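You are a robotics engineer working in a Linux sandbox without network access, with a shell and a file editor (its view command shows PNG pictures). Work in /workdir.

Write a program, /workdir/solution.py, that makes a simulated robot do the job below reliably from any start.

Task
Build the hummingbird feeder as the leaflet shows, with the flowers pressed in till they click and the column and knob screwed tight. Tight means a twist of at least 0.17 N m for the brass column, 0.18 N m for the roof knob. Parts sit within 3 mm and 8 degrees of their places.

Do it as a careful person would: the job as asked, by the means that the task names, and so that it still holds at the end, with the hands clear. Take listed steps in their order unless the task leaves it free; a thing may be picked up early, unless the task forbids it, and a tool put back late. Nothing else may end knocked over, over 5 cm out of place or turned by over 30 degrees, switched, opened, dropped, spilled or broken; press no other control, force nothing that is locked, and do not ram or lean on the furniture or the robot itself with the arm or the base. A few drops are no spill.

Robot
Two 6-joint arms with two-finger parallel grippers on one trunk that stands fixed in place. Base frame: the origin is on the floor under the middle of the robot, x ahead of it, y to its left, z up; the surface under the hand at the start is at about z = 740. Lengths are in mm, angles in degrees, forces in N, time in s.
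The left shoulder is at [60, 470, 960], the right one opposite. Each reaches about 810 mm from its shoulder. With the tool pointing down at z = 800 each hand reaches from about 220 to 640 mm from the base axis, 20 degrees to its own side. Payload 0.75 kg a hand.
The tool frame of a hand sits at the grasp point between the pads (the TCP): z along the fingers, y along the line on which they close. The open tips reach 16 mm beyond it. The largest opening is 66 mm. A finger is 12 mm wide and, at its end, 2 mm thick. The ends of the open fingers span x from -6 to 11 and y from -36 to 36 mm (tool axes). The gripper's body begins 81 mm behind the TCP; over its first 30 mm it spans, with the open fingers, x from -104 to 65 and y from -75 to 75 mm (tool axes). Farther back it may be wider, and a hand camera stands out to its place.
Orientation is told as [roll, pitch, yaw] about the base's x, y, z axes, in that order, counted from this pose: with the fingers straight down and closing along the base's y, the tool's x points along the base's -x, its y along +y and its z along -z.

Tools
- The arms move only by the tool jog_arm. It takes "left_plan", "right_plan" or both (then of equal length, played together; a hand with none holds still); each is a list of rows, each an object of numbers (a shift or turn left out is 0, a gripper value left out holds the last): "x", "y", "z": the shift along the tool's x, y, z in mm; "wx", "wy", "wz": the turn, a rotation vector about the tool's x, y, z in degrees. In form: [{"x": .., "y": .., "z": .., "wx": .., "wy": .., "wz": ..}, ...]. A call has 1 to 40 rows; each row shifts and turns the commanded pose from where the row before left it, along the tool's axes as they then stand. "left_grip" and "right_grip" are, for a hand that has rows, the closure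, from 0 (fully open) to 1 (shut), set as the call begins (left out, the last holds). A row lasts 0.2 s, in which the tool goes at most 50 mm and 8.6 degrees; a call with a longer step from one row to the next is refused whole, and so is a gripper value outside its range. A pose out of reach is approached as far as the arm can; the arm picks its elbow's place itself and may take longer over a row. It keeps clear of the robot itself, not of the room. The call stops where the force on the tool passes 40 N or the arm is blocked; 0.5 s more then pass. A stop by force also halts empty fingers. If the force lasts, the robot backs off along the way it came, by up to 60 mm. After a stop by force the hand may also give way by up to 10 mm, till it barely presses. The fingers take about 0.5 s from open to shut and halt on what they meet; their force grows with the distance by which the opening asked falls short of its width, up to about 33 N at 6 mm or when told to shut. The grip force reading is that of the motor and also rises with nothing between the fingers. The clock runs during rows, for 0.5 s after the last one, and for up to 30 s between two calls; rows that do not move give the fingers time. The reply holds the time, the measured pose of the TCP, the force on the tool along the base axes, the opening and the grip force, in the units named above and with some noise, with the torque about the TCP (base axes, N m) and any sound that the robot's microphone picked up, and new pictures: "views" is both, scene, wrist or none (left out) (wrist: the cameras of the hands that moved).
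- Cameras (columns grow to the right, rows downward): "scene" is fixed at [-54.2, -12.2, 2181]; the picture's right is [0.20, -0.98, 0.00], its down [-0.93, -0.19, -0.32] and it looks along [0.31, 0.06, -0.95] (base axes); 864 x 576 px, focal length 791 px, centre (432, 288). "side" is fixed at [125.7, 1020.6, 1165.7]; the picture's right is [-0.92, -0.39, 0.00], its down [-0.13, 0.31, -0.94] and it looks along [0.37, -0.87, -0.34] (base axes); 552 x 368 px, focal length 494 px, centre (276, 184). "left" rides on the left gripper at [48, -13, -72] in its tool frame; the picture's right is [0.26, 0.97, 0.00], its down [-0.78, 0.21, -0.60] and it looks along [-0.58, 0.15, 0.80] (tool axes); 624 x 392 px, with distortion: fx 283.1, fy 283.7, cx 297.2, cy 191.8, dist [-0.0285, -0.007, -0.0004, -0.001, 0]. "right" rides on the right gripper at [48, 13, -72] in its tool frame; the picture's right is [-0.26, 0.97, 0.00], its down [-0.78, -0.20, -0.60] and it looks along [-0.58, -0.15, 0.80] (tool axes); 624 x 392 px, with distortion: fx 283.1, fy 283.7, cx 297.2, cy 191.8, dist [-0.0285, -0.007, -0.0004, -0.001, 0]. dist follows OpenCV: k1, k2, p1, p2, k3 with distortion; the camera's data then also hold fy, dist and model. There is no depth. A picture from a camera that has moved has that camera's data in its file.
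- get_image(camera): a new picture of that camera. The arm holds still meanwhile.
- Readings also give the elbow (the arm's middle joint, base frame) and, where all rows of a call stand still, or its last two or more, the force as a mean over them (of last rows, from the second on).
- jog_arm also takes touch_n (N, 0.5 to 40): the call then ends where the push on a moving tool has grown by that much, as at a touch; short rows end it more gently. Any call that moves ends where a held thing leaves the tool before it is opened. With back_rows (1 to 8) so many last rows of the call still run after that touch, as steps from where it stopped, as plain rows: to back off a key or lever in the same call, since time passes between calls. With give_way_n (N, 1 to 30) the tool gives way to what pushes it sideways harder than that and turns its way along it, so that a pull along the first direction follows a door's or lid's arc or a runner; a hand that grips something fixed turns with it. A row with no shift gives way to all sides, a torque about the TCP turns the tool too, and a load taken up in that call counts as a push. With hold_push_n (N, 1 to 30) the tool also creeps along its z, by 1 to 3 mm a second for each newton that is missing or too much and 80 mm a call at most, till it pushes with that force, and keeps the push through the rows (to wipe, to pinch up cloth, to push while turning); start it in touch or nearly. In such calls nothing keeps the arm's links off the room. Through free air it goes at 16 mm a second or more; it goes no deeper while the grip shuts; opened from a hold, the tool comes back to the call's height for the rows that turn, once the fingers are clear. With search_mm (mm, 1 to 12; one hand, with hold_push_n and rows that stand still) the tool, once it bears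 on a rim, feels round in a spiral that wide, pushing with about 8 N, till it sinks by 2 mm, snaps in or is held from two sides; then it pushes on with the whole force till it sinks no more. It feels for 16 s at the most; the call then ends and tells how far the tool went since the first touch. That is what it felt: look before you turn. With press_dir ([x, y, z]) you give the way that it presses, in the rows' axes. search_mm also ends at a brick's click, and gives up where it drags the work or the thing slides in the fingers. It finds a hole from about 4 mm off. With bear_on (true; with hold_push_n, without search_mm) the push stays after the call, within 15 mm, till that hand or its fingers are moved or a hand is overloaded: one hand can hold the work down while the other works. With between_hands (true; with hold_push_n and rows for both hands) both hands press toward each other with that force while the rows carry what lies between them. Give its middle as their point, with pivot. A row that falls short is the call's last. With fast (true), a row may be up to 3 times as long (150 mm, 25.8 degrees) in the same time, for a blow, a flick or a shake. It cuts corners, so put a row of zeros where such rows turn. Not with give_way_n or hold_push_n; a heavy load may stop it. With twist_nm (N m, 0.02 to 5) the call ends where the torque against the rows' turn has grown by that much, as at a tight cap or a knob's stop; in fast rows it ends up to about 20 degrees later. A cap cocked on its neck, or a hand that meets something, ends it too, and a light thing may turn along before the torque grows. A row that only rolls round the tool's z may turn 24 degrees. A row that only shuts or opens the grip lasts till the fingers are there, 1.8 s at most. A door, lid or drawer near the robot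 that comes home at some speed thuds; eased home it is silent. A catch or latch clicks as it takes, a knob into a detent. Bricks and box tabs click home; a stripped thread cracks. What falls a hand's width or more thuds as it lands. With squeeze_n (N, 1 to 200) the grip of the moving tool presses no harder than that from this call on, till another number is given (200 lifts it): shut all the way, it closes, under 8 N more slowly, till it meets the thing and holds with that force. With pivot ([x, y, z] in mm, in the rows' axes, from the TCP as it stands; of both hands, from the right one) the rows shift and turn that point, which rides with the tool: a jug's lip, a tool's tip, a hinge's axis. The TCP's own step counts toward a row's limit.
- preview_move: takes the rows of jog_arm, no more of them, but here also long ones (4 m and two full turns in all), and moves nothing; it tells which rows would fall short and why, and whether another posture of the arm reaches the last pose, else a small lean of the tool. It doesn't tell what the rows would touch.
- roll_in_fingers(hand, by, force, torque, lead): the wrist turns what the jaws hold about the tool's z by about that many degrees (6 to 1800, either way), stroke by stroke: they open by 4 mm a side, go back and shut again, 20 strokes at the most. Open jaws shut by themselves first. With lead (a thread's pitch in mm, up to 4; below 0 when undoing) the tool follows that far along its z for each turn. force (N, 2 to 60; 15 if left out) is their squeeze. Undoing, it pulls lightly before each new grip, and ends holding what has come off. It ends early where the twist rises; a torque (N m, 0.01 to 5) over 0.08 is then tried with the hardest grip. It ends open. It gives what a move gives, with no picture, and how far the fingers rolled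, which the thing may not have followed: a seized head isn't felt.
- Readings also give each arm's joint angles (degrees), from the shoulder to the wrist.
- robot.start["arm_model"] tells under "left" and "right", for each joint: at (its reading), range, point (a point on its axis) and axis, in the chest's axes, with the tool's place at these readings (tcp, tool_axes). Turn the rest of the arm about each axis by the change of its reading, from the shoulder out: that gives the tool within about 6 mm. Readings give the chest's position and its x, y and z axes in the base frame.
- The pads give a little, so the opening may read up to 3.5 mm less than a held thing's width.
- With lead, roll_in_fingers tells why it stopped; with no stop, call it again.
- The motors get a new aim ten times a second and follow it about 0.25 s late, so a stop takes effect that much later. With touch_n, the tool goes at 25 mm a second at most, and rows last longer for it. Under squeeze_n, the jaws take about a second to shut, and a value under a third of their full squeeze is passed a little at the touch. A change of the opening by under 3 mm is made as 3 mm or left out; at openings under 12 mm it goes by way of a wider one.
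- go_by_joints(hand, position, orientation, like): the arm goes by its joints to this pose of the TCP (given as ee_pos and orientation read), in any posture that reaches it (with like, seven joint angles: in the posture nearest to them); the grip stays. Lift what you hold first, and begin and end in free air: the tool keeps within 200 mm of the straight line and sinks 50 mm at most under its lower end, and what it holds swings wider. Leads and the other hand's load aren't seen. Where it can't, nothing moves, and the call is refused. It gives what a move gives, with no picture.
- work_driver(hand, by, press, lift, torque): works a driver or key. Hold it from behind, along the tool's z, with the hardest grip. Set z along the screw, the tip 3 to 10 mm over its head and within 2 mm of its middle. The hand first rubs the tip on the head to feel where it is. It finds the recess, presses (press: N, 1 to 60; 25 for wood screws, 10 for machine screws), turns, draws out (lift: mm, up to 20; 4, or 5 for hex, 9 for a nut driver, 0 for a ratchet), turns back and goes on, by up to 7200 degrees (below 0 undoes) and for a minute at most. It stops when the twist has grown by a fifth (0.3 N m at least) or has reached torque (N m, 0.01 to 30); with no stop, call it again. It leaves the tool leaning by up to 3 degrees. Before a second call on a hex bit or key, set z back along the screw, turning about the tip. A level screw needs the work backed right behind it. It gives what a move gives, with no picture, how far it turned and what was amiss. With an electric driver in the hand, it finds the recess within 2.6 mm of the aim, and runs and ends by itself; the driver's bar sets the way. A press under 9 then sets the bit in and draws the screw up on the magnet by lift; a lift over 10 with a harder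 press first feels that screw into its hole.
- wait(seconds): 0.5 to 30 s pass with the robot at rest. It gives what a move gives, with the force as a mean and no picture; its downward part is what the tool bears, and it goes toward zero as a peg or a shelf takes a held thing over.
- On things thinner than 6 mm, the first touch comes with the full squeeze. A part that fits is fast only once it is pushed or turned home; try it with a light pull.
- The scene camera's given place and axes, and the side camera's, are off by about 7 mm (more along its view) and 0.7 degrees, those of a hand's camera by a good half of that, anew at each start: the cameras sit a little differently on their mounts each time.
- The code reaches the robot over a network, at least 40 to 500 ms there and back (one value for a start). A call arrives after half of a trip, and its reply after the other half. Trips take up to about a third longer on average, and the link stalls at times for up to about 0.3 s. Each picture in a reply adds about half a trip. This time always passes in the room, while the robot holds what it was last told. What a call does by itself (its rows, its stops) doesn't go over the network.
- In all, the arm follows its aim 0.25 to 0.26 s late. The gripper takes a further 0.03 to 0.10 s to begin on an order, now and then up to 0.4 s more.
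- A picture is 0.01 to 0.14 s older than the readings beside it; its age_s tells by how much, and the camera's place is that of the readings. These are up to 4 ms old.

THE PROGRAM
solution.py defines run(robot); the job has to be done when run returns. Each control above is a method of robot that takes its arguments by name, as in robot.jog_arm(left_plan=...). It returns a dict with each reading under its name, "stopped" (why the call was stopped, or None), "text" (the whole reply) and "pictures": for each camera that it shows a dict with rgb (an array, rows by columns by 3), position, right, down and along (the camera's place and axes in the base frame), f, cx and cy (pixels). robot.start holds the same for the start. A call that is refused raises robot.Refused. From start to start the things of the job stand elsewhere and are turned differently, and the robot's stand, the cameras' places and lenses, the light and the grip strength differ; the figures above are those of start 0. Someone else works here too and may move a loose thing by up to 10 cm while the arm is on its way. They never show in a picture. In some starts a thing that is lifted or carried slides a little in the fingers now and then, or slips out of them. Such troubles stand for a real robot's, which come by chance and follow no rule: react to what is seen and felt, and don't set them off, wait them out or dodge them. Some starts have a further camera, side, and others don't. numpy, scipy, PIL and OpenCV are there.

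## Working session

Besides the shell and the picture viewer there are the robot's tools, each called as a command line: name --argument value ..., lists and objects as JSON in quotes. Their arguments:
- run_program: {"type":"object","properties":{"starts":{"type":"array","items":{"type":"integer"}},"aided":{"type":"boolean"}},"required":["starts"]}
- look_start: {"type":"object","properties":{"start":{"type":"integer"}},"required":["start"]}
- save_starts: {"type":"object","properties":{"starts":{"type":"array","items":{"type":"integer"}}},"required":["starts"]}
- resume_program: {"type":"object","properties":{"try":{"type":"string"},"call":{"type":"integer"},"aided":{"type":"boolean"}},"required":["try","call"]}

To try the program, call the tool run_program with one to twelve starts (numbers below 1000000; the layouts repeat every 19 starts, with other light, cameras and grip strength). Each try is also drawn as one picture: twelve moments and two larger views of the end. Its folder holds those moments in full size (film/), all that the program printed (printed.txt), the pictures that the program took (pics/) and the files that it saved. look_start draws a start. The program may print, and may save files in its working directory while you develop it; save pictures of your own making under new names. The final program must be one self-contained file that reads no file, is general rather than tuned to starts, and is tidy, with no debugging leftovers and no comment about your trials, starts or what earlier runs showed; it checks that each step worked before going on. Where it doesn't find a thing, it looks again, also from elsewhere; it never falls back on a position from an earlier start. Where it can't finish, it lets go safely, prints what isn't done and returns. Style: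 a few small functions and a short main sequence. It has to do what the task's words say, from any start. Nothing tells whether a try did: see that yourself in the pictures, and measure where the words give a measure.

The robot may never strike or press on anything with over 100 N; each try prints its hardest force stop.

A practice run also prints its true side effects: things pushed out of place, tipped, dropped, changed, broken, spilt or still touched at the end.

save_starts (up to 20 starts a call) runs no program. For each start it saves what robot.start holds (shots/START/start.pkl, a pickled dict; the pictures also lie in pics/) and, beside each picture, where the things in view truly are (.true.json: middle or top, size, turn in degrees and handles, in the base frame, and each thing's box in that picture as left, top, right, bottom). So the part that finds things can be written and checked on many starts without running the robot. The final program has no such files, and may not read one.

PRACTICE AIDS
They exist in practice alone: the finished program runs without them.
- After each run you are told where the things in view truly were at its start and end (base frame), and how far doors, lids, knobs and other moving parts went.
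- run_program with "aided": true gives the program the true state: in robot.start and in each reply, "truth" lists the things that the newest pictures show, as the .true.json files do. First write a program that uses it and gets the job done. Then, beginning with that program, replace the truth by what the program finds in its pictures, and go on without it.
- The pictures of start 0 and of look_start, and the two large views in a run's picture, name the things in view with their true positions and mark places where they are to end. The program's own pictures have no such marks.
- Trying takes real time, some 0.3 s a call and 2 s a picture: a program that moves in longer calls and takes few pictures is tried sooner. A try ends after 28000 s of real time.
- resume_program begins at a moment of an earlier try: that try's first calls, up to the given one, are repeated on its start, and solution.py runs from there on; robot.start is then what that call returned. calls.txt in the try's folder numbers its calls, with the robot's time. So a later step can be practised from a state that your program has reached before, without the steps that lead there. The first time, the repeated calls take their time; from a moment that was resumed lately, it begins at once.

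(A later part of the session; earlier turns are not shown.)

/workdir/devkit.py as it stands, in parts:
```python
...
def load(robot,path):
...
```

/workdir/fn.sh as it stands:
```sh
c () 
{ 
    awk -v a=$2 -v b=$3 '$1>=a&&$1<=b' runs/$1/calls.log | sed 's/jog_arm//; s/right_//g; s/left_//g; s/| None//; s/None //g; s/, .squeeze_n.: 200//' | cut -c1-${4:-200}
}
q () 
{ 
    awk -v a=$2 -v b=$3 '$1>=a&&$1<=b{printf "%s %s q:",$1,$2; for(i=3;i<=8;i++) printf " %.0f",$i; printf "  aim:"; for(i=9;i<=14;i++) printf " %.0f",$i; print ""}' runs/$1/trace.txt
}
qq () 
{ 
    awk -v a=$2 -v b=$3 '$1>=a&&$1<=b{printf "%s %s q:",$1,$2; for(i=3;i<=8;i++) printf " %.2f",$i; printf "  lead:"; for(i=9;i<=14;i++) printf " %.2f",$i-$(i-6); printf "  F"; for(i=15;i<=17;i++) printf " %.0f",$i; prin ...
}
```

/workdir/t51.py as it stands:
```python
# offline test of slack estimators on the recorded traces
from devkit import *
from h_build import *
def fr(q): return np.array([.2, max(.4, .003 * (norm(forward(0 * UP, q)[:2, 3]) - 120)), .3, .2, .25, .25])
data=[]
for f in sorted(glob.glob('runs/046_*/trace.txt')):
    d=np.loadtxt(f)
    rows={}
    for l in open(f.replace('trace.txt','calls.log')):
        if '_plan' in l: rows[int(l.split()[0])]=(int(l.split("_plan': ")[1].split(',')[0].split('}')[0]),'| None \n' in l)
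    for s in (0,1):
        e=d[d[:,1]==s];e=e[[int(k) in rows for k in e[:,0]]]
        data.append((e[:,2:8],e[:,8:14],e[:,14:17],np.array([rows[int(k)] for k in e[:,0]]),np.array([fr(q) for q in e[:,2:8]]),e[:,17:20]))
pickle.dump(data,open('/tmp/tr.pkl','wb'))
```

run_program --starts '[25,34,21,38,40,42,43,44]' --aided true

```text
start 25: the program ran to its end; ended at 2267 s after 1126 calls; force stops 1, the hardest at 51 N; side effects: none; picture: runs/047_start25/film.png
truly, at the start (base frame, mm): feeder foot middle [489.0, 13.0, 824.0], turned -95.0 degrees; ant moat middle [361.0, 149.0, 757.0], turned -160.0 degrees; bamboo spacer middle [305.0, 254.0, 757.0], turned 72.0 degrees; perch ring middle [473.0, 332.0, 750.0], turned -91.0 degrees; nectar basin middle [504.0, 161.0, 754.0], turned -92.0 degrees; feeder cover middle [495.0, -150.0, 750.0], turned -90.0 degrees; feeder roof middle [498.0, -317.0, 757.0], turned -90.0 degrees; feeder flower middle [301.0, -444.0, 753.0], turned -31.0 degrees; feeder flower middle [379.0, 19.0, 753.0], turned 26.0 degrees; feeder flower middle [297.0, 0.0, 753.0], turned 113.0 degrees; feeder flower middle [294.0, -104.0, 753.0], turned 156.0 degrees; brass column middle [388.0, -88.0, 751.0], turned -5.0 degrees; roof knob middle [301.0, -225.0, 755.0], turned -31.0 degrees; hummingbird feeder leaflet middle [679.0, 217.0, 873.0], turned -90.0 degrees; shaft cap middle [385.0, -491.0, 758.0], turned -90.0 degrees; crab trap leaflet middle [681.0, -207.0, 873.0], turned 90.0 degrees
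truly, at the end (base frame, mm): feeder foot middle [370.0, 61.0, 824.0], turned 126.0 degrees; ant moat middle [370.0, 61.0, 775.0], turned 36.0 degrees; bamboo spacer middle [371.0, 61.0, 809.0], turned 85.0 degrees; perch ring middle [370.0, 61.0, 836.0], turned -147.0 degrees; nectar basin middle [370.0, 61.0, 860.0], turned -59.0 degrees; feeder cover middle [370.0, 61.0, 884.0], turned -60.0 degrees; feeder roof middle [370.0, 61.0, 949.0], turned 1.0 degrees; feeder flower middle [391.0, 24.0, 880.0], turned -137.0 degrees; feeder flower middle [349.0, 98.0, 880.0], turned 60.0 degrees; feeder flower middle [333.0, 40.0, 880.0], turned -99.0 degrees; feeder flower middle [407.0, 82.0, 880.0], turned 79.0 degrees; brass column middle [370.0, 61.0, 936.0], turned 152.0 degrees; roof knob middle [370.0, 61.0, 981.0], turned 133.0 degrees; shaft cap middle [385.0, -491.0, 758.0], turned -90.0 degrees; steel thumb nut middle [385.0, -561.0, 757.0], turned -90.0 degrees; little crank middle [450.0, -579.0, 781.0], turned -90.0 degrees
Trouble: the feeder is not where it was
Trouble: the flower is not where it was
Trouble: the left hand was stopped: stopped in row 1 (left hand): the held thing left the tool; the commanded 
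Trouble: the right hand was stopped: stopped in row 12 (right hand): the force on the tool passed its limit at
The feeder is built.

start 34: the program ran to its end; ended at 1544 s after 878 calls; force stops 0; side effects: none; picture: runs/047_start34/film.png
truly, at the start (base frame, mm): feeder foot middle [520.0, -48.0, 824.0], turned -89.0 degrees; ant moat middle [342.0, 121.0, 757.0], turned 55.0 degrees; bamboo spacer middle [382.0, 16.0, 757.0], turned 23.0 degrees; perch ring middle [471.0, 301.0, 750.0], turned -180.0 degrees; nectar basin middle [506.0, 127.0, 754.0], turned -156.0 degrees; feeder cover middle [538.0, -207.0, 750.0], turned -96.0 degrees; feeder roof middle [516.0, -386.0, 757.0], turned 123.0 degrees; feeder flower middle [423.0, -47.0, 753.0], turned 134.0 degrees; feeder flower middle [349.0, -57.0, 753.0], turned 116.0 degrees; feeder flower middle [352.0, -197.0, 753.0], turned -132.0 degrees; feeder flower middle [426.0, -121.0, 753.0], turned 108.0 degrees; brass column middle [370.0, -273.0, 751.0], turned 178.0 degrees; roof knob middle [340.0, -350.0, 755.0], turned -107.0 degrees; hummingbird feeder leaflet middle [729.0, 167.0, 873.0], turned -90.0 degrees; shaft cap middle [435.0, -541.0, 758.0], turned -90.0 degrees
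truly, at the end (base frame, mm): feeder foot middle [388.0, -74.0, 824.0], turned 35.0 degrees; ant moat middle [388.0, -74.0, 775.0], turned 125.0 degrees; bamboo spacer middle [387.0, -73.0, 809.0], turned -64.0 degrees; perch ring middle [388.0, -74.0, 836.0], turned -149.0 degrees; nectar basin middle [388.0, -74.0, 860.0], turned 120.0 degrees; feeder cover middle [388.0, -74.0, 884.0], turned -59.0 degrees; feeder roof middle [388.0, -74.0, 949.0], turned 119.0 degrees; feeder flower middle [410.0, -111.0, 880.0], turned 93.0 degrees; feeder flower middle [366.0, -37.0, 880.0], turned 148.0 degrees; feeder flower middle [425.0, -52.0, 880.0], turned 137.0 degrees; feeder flower middle [351.0, -96.0, 880.0], turned 137.0 degrees; brass column middle [388.0, -74.0, 936.0], turned 59.0 degrees; roof knob middle [388.0, -74.0, 981.0], turned -30.0 degrees; shaft cap middle [435.0, -541.0, 758.0], turned -90.0 degrees; steel thumb nut middle [435.0, -611.0, 757.0], turned -90.0 degrees; little crank middle [500.0, -629.0, 781.0], turned -90.0 degrees
Trouble: something keeps the fingers from the cover
The feeder is built.

start 21: the program ran to its end; ended at 1699 s after 908 calls; force stops 0; side effects: none; picture: runs/047_start21/film.png
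truly, at the start (base frame, mm): feeder foot middle [519.0, 43.0, 824.0], turned -88.0 degrees; ant moat middle [359.0, 263.0, 757.0], turned -88.0 degrees; bamboo spacer middle [349.0, 101.0, 757.0], turned -77.0 degrees; perch ring middle [475.0, 461.0, 750.0], turned -135.0 degrees; nectar basin middle [544.0, 235.0, 754.0], turned -89.0 degrees; feeder cover middle [536.0, -114.0, 750.0], turned -93.0 degrees; feeder roof middle [542.0, -273.0, 757.0], turned -88.0 degrees; feeder flower middle [355.0, 171.0, 753.0], turned -95.0 degrees; feeder flower middle [339.0, -14.0, 753.0], turned -51.0 degrees; feeder flower middle [551.0, -380.0, 753.0], turned 5.0 degrees; feeder flower middle [343.0, -135.0, 753.0], turned -60.0 degrees; brass column middle [360.0, -217.0, 752.0], turned 17.0 degrees; roof knob middle [375.0, -368.0, 755.0], turned -140.0 degrees; shaft cap middle [435.0, -441.0, 758.0], turned -90.0 degrees; crab trap leaflet middle [731.0, -157.0, 873.0], turned 90.0 degrees; steel thumb nut middle [435.0, -511.0, 757.0], turned -90.0 degrees
truly, at the end (base frame, mm): feeder foot middle [420.0, 91.0, 824.0], turned -139.0 degrees; ant moat middle [419.0, 91.0, 775.0], turned -139.0 degrees; bamboo spacer middle [420.0, 91.0, 809.0], turned -58.0 degrees; perch ring middle [420.0, 91.0, 836.0], turned 126.0 degrees; nectar basin middle [420.0, 92.0, 860.0], turned -143.0 degrees; feeder cover middle [420.0, 92.0, 884.0], turned -142.0 degrees; feeder roof middle [420.0, 91.0, 949.0], turned 5.0 degrees; feeder flower middle [454.0, 118.0, 880.0], turned -159.0 degrees; feeder flower middle [446.0, 58.0, 880.0], turned -114.0 degrees; feeder flower middle [386.0, 65.0, 880.0], turned -50.0 degrees; feeder flower middle [393.0, 125.0, 880.0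], turned -7.0 degrees; brass column middle [420.0, 91.0, 936.0], turned -174.0 degrees; roof knob middle [420.0, 91.0, 981.0], turned -28.0 degrees; shaft cap middle [435.0, -441.0, 758.0], turned -90.0 degrees; steel thumb nut middle [435.0, -511.0, 757.0], turned -90.0 degrees; little crank middle [500.0, -529.0, 781.0], turned -90.0 degrees
Trouble: something keeps the fingers from the flower
The feeder is built.

start 38: the program ran to its end; ended at 2366 s after 1159 calls; force stops 0; side effects: none; picture: runs/047_start38/film.png
truly, at the start (base frame, mm): feeder foot middle [535.0, 43.0, 824.0], turned -90.0 degrees; ant moat middle [390.0, 308.0, 757.0], turned -125.0 degrees; bamboo spacer middle [502.0, 305.0, 757.0], turned 70.0 degrees; perch ring middle [500.0, 472.0, 750.0], turned 92.0 degrees; nectar basin middle [546.0, 194.0, 754.0], turned -86.0 degrees; feeder cover middle [549.0, -109.0, 750.0], turned -86.0 degrees; feeder roof middle [538.0, -267.0, 757.0], turned -90.0 degrees; feeder flower middle [363.0, -201.0, 753.0], turned 90.0 degrees; feeder flower middle [428.0, 136.0, 753.0], turned 38.0 degrees; feeder flower middle [327.0, -88.0, 753.0], turned -62.0 degrees; feeder flower middle [404.0, 34.0, 753.0], turned -102.0 degrees; brass column middle [346.0, -153.0, 751.0], turned -180.0 degrees; roof knob middle [436.0, -325.0, 763.0], turned 165.0 degrees; shaft cap middle [435.0, -441.0, 758.0], turned -90.0 degrees
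truly, at the end (base frame, mm): feeder foot middle [381.0, 114.0, 824.0], turned 135.0 degrees; ant moat middle [381.0, 114.0, 775.0], turned -131.0 degrees; bamboo spacer middle [381.0, 113.0, 809.0], turned 66.0 degrees; perch ring middle [380.0, 114.0, 836.0], turned 44.0 degrees; nectar basin middle [380.0, 114.0, 860.0], turned -139.0 degrees; feeder cover middle [381.0, 114.0, 884.0], turned -50.0 degrees; feeder roof middle [381.0, 114.0, 949.0], turned 27.0 degrees; feeder flower middle [408.0, 81.0, 880.0], turned 13.0 degrees; feeder flower middle [348.0, 86.0, 880.0], turned -109.0 degrees; feeder flower middle [353.0, 147.0, 880.0], turned 54.0 degrees; feeder flower middle [414.0, 141.0, 880.0], turned -84.0 degrees; brass column middle [381.0, 114.0, 936.0], turned 168.0 degrees; roof knob middle [381.0, 114.0, 981.0], turned 99.0 degrees; shaft cap middle [435.0, -441.0, 758.0], turned -90.0 degrees; steel thumb nut middle [435.0, -511.0, 757.0], turned -90.0 degrees; little crank middle [500.0, -529.0, 781.0], turned -90.0 degrees
Trouble: something keeps the fingers from the flower
Trouble: the flower is not in the fingers
Trouble: the flower is nowhere to be seen
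Trouble: something keeps the fingers from the roof
The feeder is built.

start 40: the program ran to its end; ended at 1717 s after 1082 calls; force stops 0; side effects: none; picture: runs/047_start40/film.png
truly, at the start (base frame, mm): feeder foot middle [519.0, 43.0, 824.0], turned -88.0 degrees; ant moat middle [359.0, 263.0, 757.0], turned -88.0 degrees; bamboo spacer middle [349.0, 101.0, 757.0], turned -77.0 degrees; perch ring middle [475.0, 461.0, 750.0], turned -135.0 degrees; nectar basin middle [544.0, 235.0, 754.0], turned -89.0 degrees; feeder cover middle [536.0, -114.0, 750.0], turned -93.0 degrees; feeder roof middle [542.0, -273.0, 757.0], turned -88.0 degrees; feeder flower middle [355.0, 171.0, 753.0], turned -95.0 degrees; feeder flower middle [339.0, -14.0, 753.0], turned -51.0 degrees; feeder flower middle [551.0, -380.0, 753.0], turned 5.0 degrees; feeder flower middle [343.0, -135.0, 753.0], turned -60.0 degrees; brass column middle [360.0, -217.0, 752.0], turned 17.0 degrees; roof knob middle [375.0, -368.0, 755.0], turned -140.0 degrees; shaft cap middle [435.0, -441.0, 758.0], turned -90.0 degrees; steel thumb nut middle [435.0, -511.0, 757.0], turned -90.0 degrees; little crank middle [500.0, -529.0, 781.0], turned -90.0 degrees
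truly, at the end (base frame, mm): feeder foot middle [419.0, 97.0, 824.0], turned -146.0 degrees; ant moat middle [419.0, 97.0, 775.0], turned 38.0 degrees; bamboo spacer middle [419.0, 97.0, 809.0], turned -82.0 degrees; perch ring middle [419.0, 97.0, 836.0], turned 119.0 degrees; nectar basin middle [419.0, 96.0, 860.0], turned -151.0 degrees; feeder cover middle [419.0, 96.0, 884.0], turned -150.0 degrees; feeder roof middle [419.0, 97.0, 949.0], turned 22.0 degrees; feeder flower middle [456.0, 118.0, 880.0], turned -138.0 degrees; feeder flower middle [440.0, 59.0, 880.0], turned -137.0 degrees; feeder flower middle [382.0, 75.0, 880.0], turned -45.0 degrees; feeder flower middle [397.0, 134.0, 880.0], turned -116.0 degrees; brass column middle [419.0, 97.0, 936.0], turned 175.0 degrees; roof knob middle [419.0, 97.0, 981.0], turned -23.0 degrees; shaft cap middle [435.0, -441.0, 758.0], turned -90.0 degrees; steel thumb nut middle [435.0, -511.0, 757.0], turned -90.0 degrees; little crank middle [500.0, -529.0, 781.0], turned -90.0 degrees
Trouble: the ant moat is not where it was
Trouble: something keeps the fingers from the flower
The feeder is built.

start 42: the program ran to its end; ended at 1452 s after 887 calls; force stops 0; side effects: none; picture: runs/047_start42/film.png
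truly, at the start (base frame, mm): feeder foot middle [537.0, 67.0, 824.0], turned -88.0 degrees; ant moat middle [361.0, 289.0, 757.0], turned 62.0 degrees; bamboo spacer middle [360.0, -4.0, 757.0], turned -100.0 degrees; perch ring middle [524.0, 435.0, 750.0], turned -10.0 degrees; nectar basin middle [529.0, 207.0, 754.0], turned -91.0 degrees; feeder cover middle [541.0, -90.0, 750.0], turned -99.0 degrees; feeder roof middle [543.0, -257.0, 757.0], turned -89.0 degrees; feeder flower middle [428.0, -327.0, 761.0], turned -151.0 degrees; feeder flower middle [338.0, -380.0, 753.0], turned 87.0 degrees; feeder flower middle [372.0, 136.0, 753.0], turned 28.0 degrees; feeder flower middle [338.0, -333.0, 753.0], turned 165.0 degrees; brass column middle [326.0, -164.0, 751.0], turned -168.0 degrees; roof knob middle [507.0, -360.0, 755.0], turned 12.0 degrees; shaft cap middle [435.0, -441.0, 758.0], turned -90.0 degrees; crab trap leaflet middle [731.0, -157.0, 873.0], turned 90.0 degrees; hummingbird feeder leaflet middle [729.0, 267.0, 873.0], turned -90.0 degrees
truly, at the end (base frame, mm): feeder foot middle [377.0, 103.0, 824.0], turned 129.0 degrees; ant moat middle [377.0, 103.0, 775.0], turned -141.0 degrees; bamboo spacer middle [377.0, 102.0, 809.0], turned -134.0 degrees; perch ring middle [377.0, 103.0, 836.0], turned -53.0 degrees; nectar basin middle [377.0, 103.0, 860.0], turned -144.0 degrees; feeder cover middle [377.0, 103.0, 884.0], turned -146.0 degrees; feeder roof middle [377.0, 103.0, 949.0], turned -149.0 degrees; feeder flower middle [353.0, 138.0, 880.0], turned 59.0 degrees; feeder flower middle [401.0, 67.0, 880.0], turned -112.0 degrees; feeder flower middle [413.0, 127.0, 880.0], turned 75.0 degrees; feeder flower middle [342.0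, 79.0, 880.0], turned -39.0 degrees; brass column middle [377.0, 103.0, 936.0], turned -119.0 degrees; roof knob middle [377.0, 103.0, 981.0], turned 148.0 degrees; shaft cap middle [435.0, -441.0, 758.0], turned -90.0 degrees; steel thumb nut middle [435.0, -511.0, 757.0], turned -90.0 degrees; little crank middle [500.0, -529.0, 781.0], turned -90.0 degrees
The feeder is built.

start 43: the program ran to its end; ended at 1499 s after 876 calls; force stops 0; side effects: none; picture: runs/047_start43/film.png
truly, at the start (base frame, mm): feeder foot middle [434.0, -41.0, 824.0], turned -100.0 degrees; ant moat middle [346.0, 162.0, 757.0], turned -179.0 degrees; bamboo spacer middle [334.0, 71.0, 757.0], turned 30.0 degrees; perch ring middle [473.0, 312.0, 750.0], turned -101.0 degrees; nectar basin middle [503.0, 118.0, 754.0], turned -90.0 degrees; feeder cover middle [495.0, -200.0, 750.0], turned -90.0 degrees; feeder roof middle [493.0, -388.0, 757.0], turned -96.0 degrees; feeder flower middle [324.0, -224.0, 753.0], turned 29.0 degrees; feeder flower middle [303.0, -132.0, 753.0], turned -54.0 degrees; feeder flower middle [307.0, -458.0, 753.0], turned 178.0 degrees; feeder flower middle [404.0, -200.0, 749.0], turned 104.0 degrees; brass column middle [290.0, -317.0, 751.0], turned 58.0 degrees; roof knob middle [304.0, -10.0, 755.0], turned -173.0 degrees; shaft cap middle [385.0, -541.0, 758.0], turned -90.0 degrees; steel thumb nut middle [385.0, -611.0, 757.0], turned -90.0 degrees; crab trap leaflet middle [681.0, -257.0, 873.0], turned 90.0 degrees
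truly, at the end (base frame, mm): feeder foot middle [364.0, -53.0, 824.0], turned -57.0 degrees; ant moat middle [364.0, -53.0, 775.0], turned -148.0 degrees; bamboo spacer middle [364.0, -52.0, 809.0], turned 116.0 degrees; perch ring middle [364.0, -52.0, 836.0], turned -60.0 degrees; nectar basin middle [365.0, -53.0, 860.0], turned -152.0 degrees; feeder cover middle [365.0, -53.0, 884.0], turned -152.0 degrees; feeder roof middle [364.0, -53.0, 949.0], turned -61.0 degrees; feeder flower middle [403.0, -32.0, 880.0], turned 87.0 degrees; feeder flower middle [344.0, -15.0, 880.0], turned -6.0 degrees; feeder flower middle [327.0, -73.0, 880.0], turned 178.0 degrees; feeder flower middle [385.0, -91.0, 880.0], turned -121.0 degrees; brass column middle [364.0, -53.0, 936.0], turned -79.0 degrees; roof knob middle [364.0, -53.0, 981.0], turned -41.0 degrees; shaft cap middle [385.0, -541.0, 758.0], turned -90.0 degrees; steel thumb nut middle [385.0, -611.0, 757.0], turned -90.0 degrees; little crank middle [450.0, -629.0, 781.0], turned -90.0 degrees
Trouble: something keeps the fingers from the cover
The feeder is built.

start 44: the program ran to its end; ended at 1972 s after 994 calls; force stops 0; side effects: none; picture: runs/047_start44/film.png
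truly, at the start (base frame, mm): feeder foot middle [489.0, 13.0, 824.0], turned -95.0 degrees; ant moat middle [361.0, 149.0, 757.0], turned -160.0 degrees; bamboo spacer middle [305.0, 253.0, 757.0], turned 72.0 degrees; perch ring middle [473.0, 331.0, 750.0], turned -91.0 degrees; nectar basin middle [504.0, 161.0, 754.0], turned -92.0 degrees; feeder cover middle [495.0, -150.0, 750.0], turned -90.0 degrees; feeder roof middle [498.0, -317.0, 757.0], turned -90.0 degrees; feeder flower middle [300.0, -444.0, 753.0], turned -31.0 degrees; feeder flower middle [379.0, 19.0, 753.0], turned 26.0 degrees; feeder flower middle [297.0, -1.0, 753.0], turned 113.0 degrees; feeder flower middle [294.0, -104.0, 753.0], turned 155.0 degrees; brass column middle [388.0, -88.0, 751.0], turned -5.0 degrees; roof knob middle [301.0, -225.0, 755.0], turned -31.0 degrees; hummingbird feeder leaflet middle [679.0, 217.0, 873.0], turned -90.0 degrees
truly, at the end (base frame, mm): feeder foot middle [332.0, 69.0, 824.0], turned 119.0 degrees; ant moat middle [333.0, 69.0, 775.0], turned 29.0 degrees; bamboo spacer middle [331.0, 68.0, 809.0], turned 82.0 degrees; perch ring middle [332.0, 69.0, 836.0], turned -154.0 degrees; nectar basin middle [332.0, 69.0, 860.0], turned -63.0 degrees; feeder cover middle [332.0, 69.0, 884.0], turned -63.0 degrees; feeder roof middle [332.0, 69.0, 949.0], turned -4.0 degrees; feeder flower middle [352.0, 30.0, 880.0], turned -177.0 degrees; feeder flower middle [313.0, 107.0, 880.0], turned -33.0 degrees; feeder flower middle [294.0, 49.0, 880.0], turned -17.0 degrees; feeder flower middle [371.0, 88.0, 880.0], turned 87.0 degrees; brass column middle [332.0, 69.0, 936.0], turned -93.0 degrees; roof knob middle [332.0, 69.0, 981.0], turned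 126.0 degrees; shaft cap middle [385.0, -491.0, 758.0], turned -90.0 degrees; steel thumb nut middle [385.0, -561.0, 757.0], turned -90.0 degrees; little crank middle [450.0, -579.0, 781.0], turned -90.0 degrees
Trouble: the cover is not where it was
Trouble: the flower is not where it was
Trouble: something keeps the fingers from the column
The feeder is built.
```

```bash
cd /workdir; for r in runs/047_*; do echo "== $r"; grep -v -E "^   (press|stroke|drag|eased)|^  track" $r/log.txt | grep -B3 -E "^TROUBLE" | cut -c1-170; done; cat runs/047_*/log.txt | grep -A1 touched | grep -v "^--" | paste - - | awk '{print $2,$3,$5,$NF}' | sort | uniq -c | sort -rn | head -12
```

```text
== runs/047_start21
  plan flower left tilt -5 final [443. 123. 876.] cost 1 here 0
  seen [ 2.73  0.84  0.62  0.15 -0.06  0.61] 0.74 0.42
Trouble: something keeps the fingers from the flower
TROUBLE at call 419 
== runs/047_start25
  gripped 25.0 [ 0.34 -0.37 -1.2 ] 33.7
  hold [-0.24  0.2  -0.12 -0.14 -0.08 -0.02] 0.82 25.0
Trouble: the feeder is not where it was
TROUBLE at call 141 
--
  plan flower right tilt 10 final [331.  32. 874.] cost 6 here 3
  seen [ 1.5  -6.91 -0.16 -0.03 -0.07 30.14] 0.38 0.24
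Trouble: the flower is not where it was
TROUBLE at call 616 
--
== checkpoint 11 call 756 t 1508
  jog: left stopped in row 1 (left hand): the held thing left the tool; the commanded pose is now the measured one
Trouble: the left hand was stopped: stopped in row 1 (left hand): the held thing left the tool; the commanded pose is now the measured one
TROUBLE at call 834 
--
  plan knob right tilt -40 final [364.  60. 983.] cost 14 here 0
  jog: right stopped in row 12 (right hand): the force on the tool passed its limit at 51 N (the readings are from after the stop); the commanded pose is now the measured
Trouble: the right hand was stopped: stopped in row 12 (right hand): the force on the tool passed its limit at 51 N (the readings are from after the stop); the commanded 
TROUBLE at call 926 
== runs/047_start34
  plan cover right tilt 0 final [383. -67. 883.] cost 0 here 0
  seen [-0.19  0.15 -0.8  -0.26 -0.45  0.13] 0.88 0.7
Trouble: something keeps the fingers from the cover
TROUBLE at call 346 
== runs/047_start38
  rebase left [-0.1  1.9 -0.4  0.1 -0.1 -0.4]
  seen [-2.86  2.92  0.02 -0.09  0.02  0.04] 0.78 0.76
Trouble: something keeps the fingers from the flower
TROUBLE at call 341 
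--
  touched 0.0 18.2
  gripped 0.0 [ 0.22 -0.68  1.19] 17.1
Trouble: the flower is not in the fingers
TROUBLE at call 422 
--
  table [(np.float64(0.51), array([332., -12., 754.])), (np.float64(0.2), array([ 426., -326.,  749.])), (np.float64(0.27), array([ 646., -504.,  756.])), (np.float64(0.1
  found []
Trouble: the flower is nowhere to be seen
TROUBLE at call 540 
--
  rebase right [-0.2  1.2 -0.1  1.9 -0.8 -1.4]
  seen [0.46 0.71 0.35 0.31 0.07 0.14] 0.69 0.65
Trouble: something keeps the fingers from the roof
TROUBLE at call 937 
== runs/047_start40
  rebase left [-0.1 -1.9  0.5  0.1 -0.3  0.1]
  seen [-1.02  0.67 -0.02 -0.02  0.07 -1.23] 0.1 0.26
Trouble: the ant moat is not where it was
TROUBLE at call 117 
--
  rebase left [ 0.   0.1 -0.3 -1.8 -1.1  0.8]
  seen [ 3.   -0.5  -0.02  0.21  0.11 -1.67] 0.73 0.57
Trouble: something keeps the fingers from the flower
TROUBLE at call 527 
== runs/047_start42
== runs/047_start43
  plan cover right tilt 0 final [370. -59. 882.] cost 0 here 0
  seen [-1.07 -0.23  0.23 -0.02  0.06  0.07] 0.88 0.65
Trouble: something keeps the fingers from the cover
TROUBLE at call 306 
== runs/047_start44
  plan cover right tilt 15 final [333.  32. 880.] cost 3 here 0
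  seen [-5.75 -7.34 -0.52 -0.04 -0.15 -0.08] 0.27 0.79
Trouble: the cover is not where it was
TROUBLE at call 306 
--
  plan flower left tilt 0 final [303.  -2. 874.] cost 0 here 0
  seen [-6.04  3.28 -0.37 -0.01 -0.05 15.84] 0.52 0.11
Trouble: the flower is not where it was
TROUBLE at call 475 
--
  plan column right tilt 90 RELAY [ 448. -192.  751.] cost 188 here 127
  seen [ 0.4   1.26 -1.72 -0.26  0.02 -0.05] 0.71 0.59
Trouble: something keeps the fingers from the column
TROUBLE at call 615 
      1 6.6 26.8 6.9 27.7
      1 29.3 6.9 28.9 31.2
      1 29.2 4.1 28.3 32.1
      1 29.0 3.2 28.1 30.4
      1 28.5 6.9 27.7 30.5
      1 28.2 6.8 27.1 31.9
      1 28.1 6.6 26.9 30.0
      1 28.1 6.2 27.1 32.1
      1 28.0 6.3 27.3 30.6
      1 27.8 7.0 27.2 31.9
      1 27.7 7.8 27.1 31.9
      1 27.7 6.6 26.9 30.5
```

```bash
cd /workdir; . ./fn.sh; c 047_start21 411 419 150; qq 047_start21 411 419; echo; c 047_start34 338 346 150; qq 047_start34 338 346; echo; c 047_start38 335 341 150; qq 047_start38 335 341; echo;  c 047_start43 300 306 150; qq 047_start43 300 306;  echo;  c 047_start40 521 527 150; qq 047_start40 521 527
```

```text
411 763.8  {'plan': 1, 'grip': 0.0} | [423.4, 54.2, 915.0] [-0.2, 15.8, 179.5] [0.5, 0.4, -2.3] [-0.12, -0.09, -0.06] 66.1 0.1  
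412 769.7  {'plan': 20} | [338.2, -423.7, 1025.7] [1.5, -3.1, 8.9] [2.5, 1.1, 1.1] [0.04, -0.12, -0.01] 66.1 0.0  
413 778.5  {'plan': 40, 'grip': 0.0} | [454.8, 202.9, 940.1] [-1.2, -2.2, -20.3] [6.3, -5.1, -0.6] [-0.04, -0.18, -0.03] 66.1 0.0  
414 782.5  {'plan': 16, 'grip': 0.0} | [450.6, 245.3, 840.4] [-3.0, 4.1, 30.4] [2.1, -0.4, 1.8] [0.09, 0.15, -0.02] 66.1 0.0  
415 782.5 get_image {'camera': 'left'}  | taken
416 784.5  {'plan': 1, 'grip': 0.28787878787878785} | [444.0, 249.2, 800.7] [-0.9, 3.8, 31.1] [2.5, -0.8, 2.7] [0.06, 0.17, 0.02] 47.1 0.0  
417 785.6  {'plan': 2} | [442.0, 250.4, 781.0] [-0.2, 4.1, 31.2] [-0.7, 1.1, 2.0] [0.09, 0.13, -0.03] 47.1 0.0  
418 786.6  {'plan': 1} | [442.9, 249.6, 780.3] [-0.5, 4.0, 31.1] [0.4, -0.4, -1.1] [0.07, 0.17, -0.04] 47.1 0.1  
419 787.6  {'plan': 1} | [445.7, 248.2, 786.7] [-1.2, 3.6, 31.1] [0.1, -0.5, -2.8] [-0.04, 0.06, -0.02] 47.1 0.0  
411 1 q: -53.40 35.97 65.68 13.55 69.36 123.28  lead: -0.16 0.05 -1.21 0.35 0.78 0.11  F 0 0 -2
412 0 q: 8.37 -16.13 113.72 1.56 79.33 -0.82  lead: 0.67 0.36 -0.50 -0.54 0.46 0.65  F 2 1 1
413 1 q: -33.81 24.02 79.48 -0.68 74.08 -13.31  lead: 5.72 5.79 13.95 -3.68 -16.08 -42.60  F 6 -5 -1
414 1 q: -27.67 28.03 93.61 -5.97 58.11 -55.03  lead: -0.42 1.78 -0.18 1.61 -0.12 -0.88  F 2 -0 2
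416 1 q: -28.22 31.92 95.69 -4.63 53.64 -56.56  lead: -0.16 1.74 -0.37 1.81 0.40 -1.12  F 2 -1 3
417 1 q: -28.25 34.30 95.99 -4.63 51.72 -56.52  lead: -0.07 1.44 -0.29 1.61 -0.17 -0.76  F -1 1 2
418 1 q: -28.25 34.40 95.96 -4.73 51.34 -56.36  lead: -0.00 -0.18 -0.49 1.71 0.12 -0.91  F 0 -0 -1
419 1 q: -28.24 33.67 95.78 -4.74 51.45 -56.39  lead: 0.04 -1.04 -0.49 1.79 0.36 -0.94  F 0 -0 -3

338 600.3 get_image {'camera': 'left'}  | taken
339 600.3 get_image {'camera': 'right'}  | taken
340 606.2  {'plan': 20} | [333.5, 416.9, 1021.9] [-2.7, -2.8, -13.3] [3.4, -0.2, 1.7] [0.0, -0.14, 0.02] 66.0 0.0  
341 610.4  {'plan': 18, 'grip': 0.0} | [537.3, -198.5, 822.3] [1.0, -1.7, 81.3] [-3.7, -2.5, 0.4] [0.04, -0.02, -0.01] 66.0 0.1  
342 610.4 get_image {'camera': 'right'}  | taken
343 611.9  {'plan': 1, 'grip': 0.4696969696969697} | [536.2, -199.8, 805.1] [-0.2, -1.4, 81.4] [2.1, 0.6, 1.5] [-0.09, 0.16, 0.0] 34.9 0.1  
344 613.0  {'plan': 3} | [534.1, -201.1, 776.6] [0.6, -0.9, 81.1] [0.8, 1.1, 5.9] [-0.1, 0.07, 0.02] 34.8 0.1  
345 613.8  {'plan': 1} | [534.0, -201.2, 776.8] [0.7, -1.0, 81.2] [5.3, 3.7, 3.1] [-0.03, -0.04, 0.07] 35.1 0.2  
346 614.6  {'plan': 1} | [533.3, -201.9, 777.2] [0.7, -1.0, 81.1] [6.8, 4.1, -1.8] [-0.01, 0.07, 0.0] 34.9 0.0  
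340 1 q: -8.90 -16.37 114.69 -2.96 79.11 4.96  lead: -0.10 0.01 0.28 0.71 0.25 -0.45  F 3 -0 2
341 0 q: 28.92 48.17 60.04 2.06 71.56 -53.04  lead: 0.03 -0.28 0.81 -0.10 -0.71 0.25  F -4 -2 0
343 0 q: 29.21 48.60 62.68 1.06 67.71 -52.58  lead: 0.03 0.18 0.88 0.10 -0.66 0.32  F 2 1 2
344 0 q: 29.17 51.42 63.03 1.19 65.47 -52.43  lead: -0.16 0.51 1.08 0.19 -0.72 0.04  F 1 1 6
345 0 q: 29.11 51.38 63.06 1.34 65.50 -52.65  lead: -0.22 -1.14 1.21 0.00 -0.53 0.22  F 5 4 3
346 0 q: 29.08 51.14 63.47 1.34 65.34 -52.58  lead: -0.26 -1.99 0.94 -0.10 -0.42 0.23  F 7 4 -2

335 594.5  {'plan': 20} | [336.7, -416.3, 1023.1] [1.2, -2.1, 7.9] [3.6, 0.6, 0.4] [0.05, -0.1, 0.0] 66.0 0.0  
336 600.0  {'plan': 24, 'grip': 0.0} | [447.7, 233.6, 831.1] [3.6, 6.1, -66.4] [0.2, 0.0, 2.2] [0.03, 0.15, 0.01] 66.0 0.2  
337 600.0 get_image {'camera': 'left'}  | taken
338 601.1  {'plan': 1, 'grip': 0.28787878787878785} | [442.6, 233.4, 803.6] [3.4, 6.2, -66.6] [1.6, -0.5, 1.6] [0.11, 0.11, 0.04] 47.0 0.1  
339 602.1  {'plan': 2} | [441.9, 233.3, 783.3] [3.2, 5.8, -67.2] [0.8, -1.6, 3.3] [0.1, 0.09, -0.02] 47.0 0.1  
340 602.9  {'plan': 1} | [441.8, 234.1, 782.3] [3.2, 6.0, -67.0] [1.6, -1.3, -0.6] [-0.03, 0.03, 0.03] 47.0 0.2  
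341 603.7  {'plan': 1} | [441.5, 235.4, 784.4] [3.0, 6.4, -66.8] [-0.4, -0.4, -3.2] [-0.07, -0.14, -0.06] 47.0 0.0  
335 0 q: 10.19 -15.47 113.58 1.13 79.75 2.09  lead: 0.71 -0.30 0.29 -0.92 -0.00 0.90  F 4 1 0
336 1 q: -34.14 31.60 89.50 7.12 62.32 28.96  lead: 0.39 -0.82 1.68 -0.10 -1.39 0.30  F 0 0 2
338 1 q: -34.47 33.91 91.51 7.27 58.23 28.29  lead: 0.27 -0.77 1.52 -0.18 -1.16 0.30  F 2 -0 2
339 1 q: -34.38 35.97 92.36 7.12 55.02 28.72  lead: 0.50 -0.73 1.21 -0.07 -0.64 0.12  F 1 -2 3
340 1 q: -34.35 36.11 92.34 7.24 55.09 28.49  lead: 0.58 -2.10 0.86 -0.11 -0.19 0.22  F 2 -1 -1
341 1 q: -34.25 35.98 92.13 7.22 55.90 28.46  lead: 0.57 -3.22 0.71 -0.16 -0.53 0.33  F -0 -0 -3

300 541.8  {'plan': 21} | [330.5, 421.8, 1019.1] [-1.4, -0.7, -9.8] [3.6, -0.6, 1.1] [-0.07, -0.18, -0.02] 66.0 0.0  
301 546.8  {'plan': 22, 'grip': 0.0} | [497.6, -204.3, 818.2] [-0.1, 3.7, -3.4] [-1.5, -0.4, 0.6] [-0.02, 0.1, -0.03] 65.8 0.0  
302 546.8 get_image {'camera': 'right'}  | taken
303 547.8  {'plan': 1, 'grip': 0.4696969696969697} | [497.5, -204.4, 797.6] [-0.5, 3.2, -3.4] [1.5, 0.3, 2.5] [-0.06, 0.13, 0.01] 34.8 0.1  
304 548.8  {'plan': 2} | [495.9, -205.3, 776.8] [-0.9, 3.7, -3.5] [1.0, 1.0, 1.9] [-0.06, 0.1, -0.01] 34.8 0.1  
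305 549.6  {'plan': 1} | [495.3, -205.7, 774.7] [-0.8, 3.6, -3.3] [4.5, 2.8, -1.6] [-0.1, 0.14, 0.03] 34.8 0.0  
306 550.4  {'plan': 1} | [495.7, -204.7, 776.9] [-0.7, 3.3, -3.3] [3.1, 1.7, -3.7] [0.07, -0.01, -0.01] 34.8 0.0  
300 1 q: -9.08 -15.75 114.58 -1.43 80.49 0.96  lead: -0.71 -0.03 -0.28 0.99 0.61 -1.12  F 4 -1 1
301 0 q: 30.49 43.04 70.75 2.12 69.35 33.09  lead: 0.25 -0.20 0.06 0.08 -0.27 0.03  F -2 -0 1
303 0 q: 30.72 44.77 71.75 1.51 66.42 33.47  lead: 0.32 0.49 0.41 0.11 -0.24 0.03  F 2 0 2
304 0 q: 30.74 46.94 72.00 1.48 64.63 33.54  lead: 0.28 0.21 0.85 0.36 -0.86 -0.31  F 1 1 2
305 0 q: 30.73 46.93 72.47 1.50 64.04 33.31  lead: 0.33 -1.27 0.71 0.37 -0.60 -0.11  F 4 3 -2
306 0 q: 30.84 46.66 72.52 1.42 63.96 33.46  lead: 0.26 -2.21 0.38 0.44 -0.23 -0.17  F 3 2 -4

521 803.7  {'plan': 20} | [334.3, -415.5, 1020.2] [3.0, -2.4, 10.3] [2.4, 1.0, 1.1] [-0.03, -0.13, 0.01] 66.0 0.1  
522 807.4  {'plan': 15, 'grip': 0.0} | [300.1, -22.0, 823.0] [-2.4, -26.3, -4.9] [0.9, -2.0, 2.0] [0.18, -0.01, 0.05] 66.0 0.0  
523 807.4 get_image {'camera': 'left'}  | taken
524 808.3  {'plan': 1, 'grip': 0.28787878787878785} | [311.8, -18.1, 799.4] [-2.3, -26.0, -6.7] [0.9, -2.1, 2.1] [0.12, 0.04, 0.1] 47.1 0.1  
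525 809.3  {'plan': 2} | [319.4, -16.7, 779.1] [-1.7, -25.7, -7.1] [-3.6, 6.6, 1.3] [0.17, 0.03, 0.07] 47.1 0.0  
526 810.2  {'plan': 1} | [319.1, -18.9, 780.7] [-2.1, -25.8, -7.0] [1.0, 0.6, -1.2] [-0.01, 0.04, -0.01] 47.1 0.0  
527 811.0  {'plan': 1} | [319.9, -20.5, 786.3] [-2.6, -26.0, -6.6] [1.5, -3.7, -2.6] [-0.04, -0.01, -0.04] 47.1 0.1  
521 0 q: 9.06 -15.96 114.64 3.11 79.00 -1.84  lead: 0.03 -0.02 -0.74 -0.57 1.18 0.29  F 2 1 1
522 1 q: -72.22 40.26 79.41 30.18 51.30 -84.04  lead: 0.11 -0.57 1.19 0.31 -1.03 -0.41  F 1 -2 2
524 1 q: -70.56 42.38 80.44 30.78 47.22 -82.56  lead: 0.13 -0.62 1.08 0.12 -0.79 0.25  F 1 -2 2
525 1 q: -69.67 45.10 79.54 31.21 45.74 -82.38  lead: 0.09 -0.75 0.39 0.24 -0.94 -0.12  F -4 7 1
526 1 q: -69.75 45.06 79.30 31.15 45.65 -82.40  lead: -0.12 -2.36 0.44 0.13 -0.60 -0.17  F 1 1 -1
527 1 q: -69.74 44.54 79.13 31.04 45.88 -82.41  lead: 0.06 -3.17 0.79 0.29 -0.73 -0.15  F 2 -4 -3
```

```bash
cd /workdir; sed -i 's/046_\*/04[67]_*/' t51.py; python t51.py; cat > t52.py <<'E'
from devkit import *
data=pickle.load(open('/tmp/tr.pkl','rb'))
def run(beta,thr=.12,k=.8,maxrows=99,scale=1):
    E=[[] for _ in range(6)];S=[0]*6
    for Q,A,F,R,FR,M in data:
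        slack=np.zeros(6);ps=np.zeros(6)
        for i in range(1,len(Q)):
            dq=Q[i]-Q[i-1];da=A[i]-A[i-1];f=FR[i]*scale;s=np.sign(dq)
            if not R[i,1] or not R[i-1,1]: slack=np.zeros(6);continue
            sag=A[i-1]-Q[i-1]-slack
            free=max(np.linalg.norm(F[i]),np.linalg.norm(F[i-1]))<11 and abs(F[i,2])<3.5 and abs(F[i-1,2])<3.5
            pred=sag+s*np.maximum(k*f,slack*s)
            if free and R[i,0]<5 and R[i-1,0]<5 and R[i-2,0]<40:
                for j in range(6):
                    if thr<abs(dq[j])<6 and np.sign(da[j])==s[j]: E[j].append(((pred[j]-(A[i]-Q[i])[j])*s[j],ps[j]==s[j],s[j]))
            slack=np.clip(slack+da-dq,-f,f)
            moved=(np.abs(dq)>thr)&(np.sign(da)==s)&(R[i,0]<=maxrows)
            ps=np.where(np.abs(dq)>thr,s,ps)
            slack=np.where(moved&(slack*s<k*f),slack+beta*(s*k*f-slack),slack)
    return E
for args in [(0,),(.5,.12,.8,4),(1,.12,.8,4),(1,.25,.8,4),(1,.12,1,4,.8)]:
    E=run(*args);print(args)
    for j in (0,1,2,4):
        e=np.array(E[j]);print('  j',j+1,'same',np.percentile(e[e[:,1]==1,0],[1,10,50,90,99]),(e[:,1]==1).sum(),'rev',np.percentile(e[e[:,1]==0,0],[1,10,50,90,99]),(e[:,1]==0).sum())
E
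python t52.py
```

```text
(0,)
  j 1 same [-0.21 -0.07  0.07  0.21  0.39] 624 rev [-0.2  -0.07  0.07  0.18  0.34] 478
  j 2 same [-0.4  -0.14  0.07  0.32  1.02] 1657 rev [-1.51 -0.88 -0.1   0.22  0.51] 514
  j 3 same [-0.59 -0.19  0.18  0.57  0.95] 1908 rev [-0.92 -0.43  0.01  0.34  0.71] 798
  j 5 same [-0.55 -0.17  0.18  0.55  0.82] 1784 rev [-0.58 -0.24  0.09  0.4   0.7 ] 1117
(0.5, 0.12, 0.8, 4)
  j 1 same [-0.22 -0.09  0.05  0.19  0.33] 624 rev [-0.17 -0.05  0.08  0.19  0.36] 478
  j 2 same [-0.42 -0.16  0.05  0.27  0.72] 1657 rev [-1.51 -0.84 -0.1   0.22  0.85] 514
  j 3 same [-0.63 -0.25  0.13  0.48  0.88] 1908 rev [-0.81 -0.4   0.03  0.38  0.71] 798
  j 5 same [-0.6  -0.24  0.14  0.47  0.73] 1784 rev [-0.51 -0.2   0.15  0.45  0.74] 1117
(1, 0.12, 0.8, 4)
  j 1 same [-0.27 -0.11  0.04  0.17  0.33] 624 rev [-0.16 -0.03  0.11  0.24  0.37] 478
  j 2 same [-0.45 -0.18  0.03  0.25  0.51] 1657 rev [-1.51 -0.79 -0.09  0.22  0.95] 514
  j 3 same [-0.73 -0.29  0.09  0.45  0.82] 1908 rev [-0.8  -0.35  0.06  0.41  0.78] 798
  j 5 same [-0.69 -0.33  0.1   0.42  0.7 ] 1784 rev [-0.53 -0.15  0.24  0.56  0.81] 1117
(1, 0.25, 0.8, 4)
  j 1 same [-0.3  -0.12  0.01  0.18  0.34] 454 rev [-0.23 -0.08  0.1   0.26  0.38] 176
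  j 2 same [-0.48 -0.19  0.05  0.28  0.52] 1276 rev [-1.51 -0.92 -0.11  0.23  1.04] 400
  j 3 same [-0.71 -0.3   0.15  0.48  0.85] 1508 rev [-0.92 -0.4   0.09  0.5   0.82] 555
  j 5 same [-0.71 -0.34  0.1   0.44  0.73] 1591 rev [-0.55 -0.21  0.25  0.6   0.87] 755
(1, 0.12, 1, 4, 0.8)
  j 1 same [-0.27 -0.11  0.04  0.18  0.33] 624 rev [-0.19 -0.03  0.1   0.24  0.36] 478
  j 2 same [-0.48 -0.18  0.04  0.25  0.51] 1657 rev [-1.6  -0.91 -0.1   0.2   0.79] 514
  j 3 same [-0.74 -0.3   0.09  0.44  0.84] 1908 rev [-0.82 -0.38  0.06  0.41  0.78] 798
  j 5 same [-0.69 -0.33  0.1   0.43  0.71] 1784 rev [-0.53 -0.16  0.23  0.56  0.82] 1117
```

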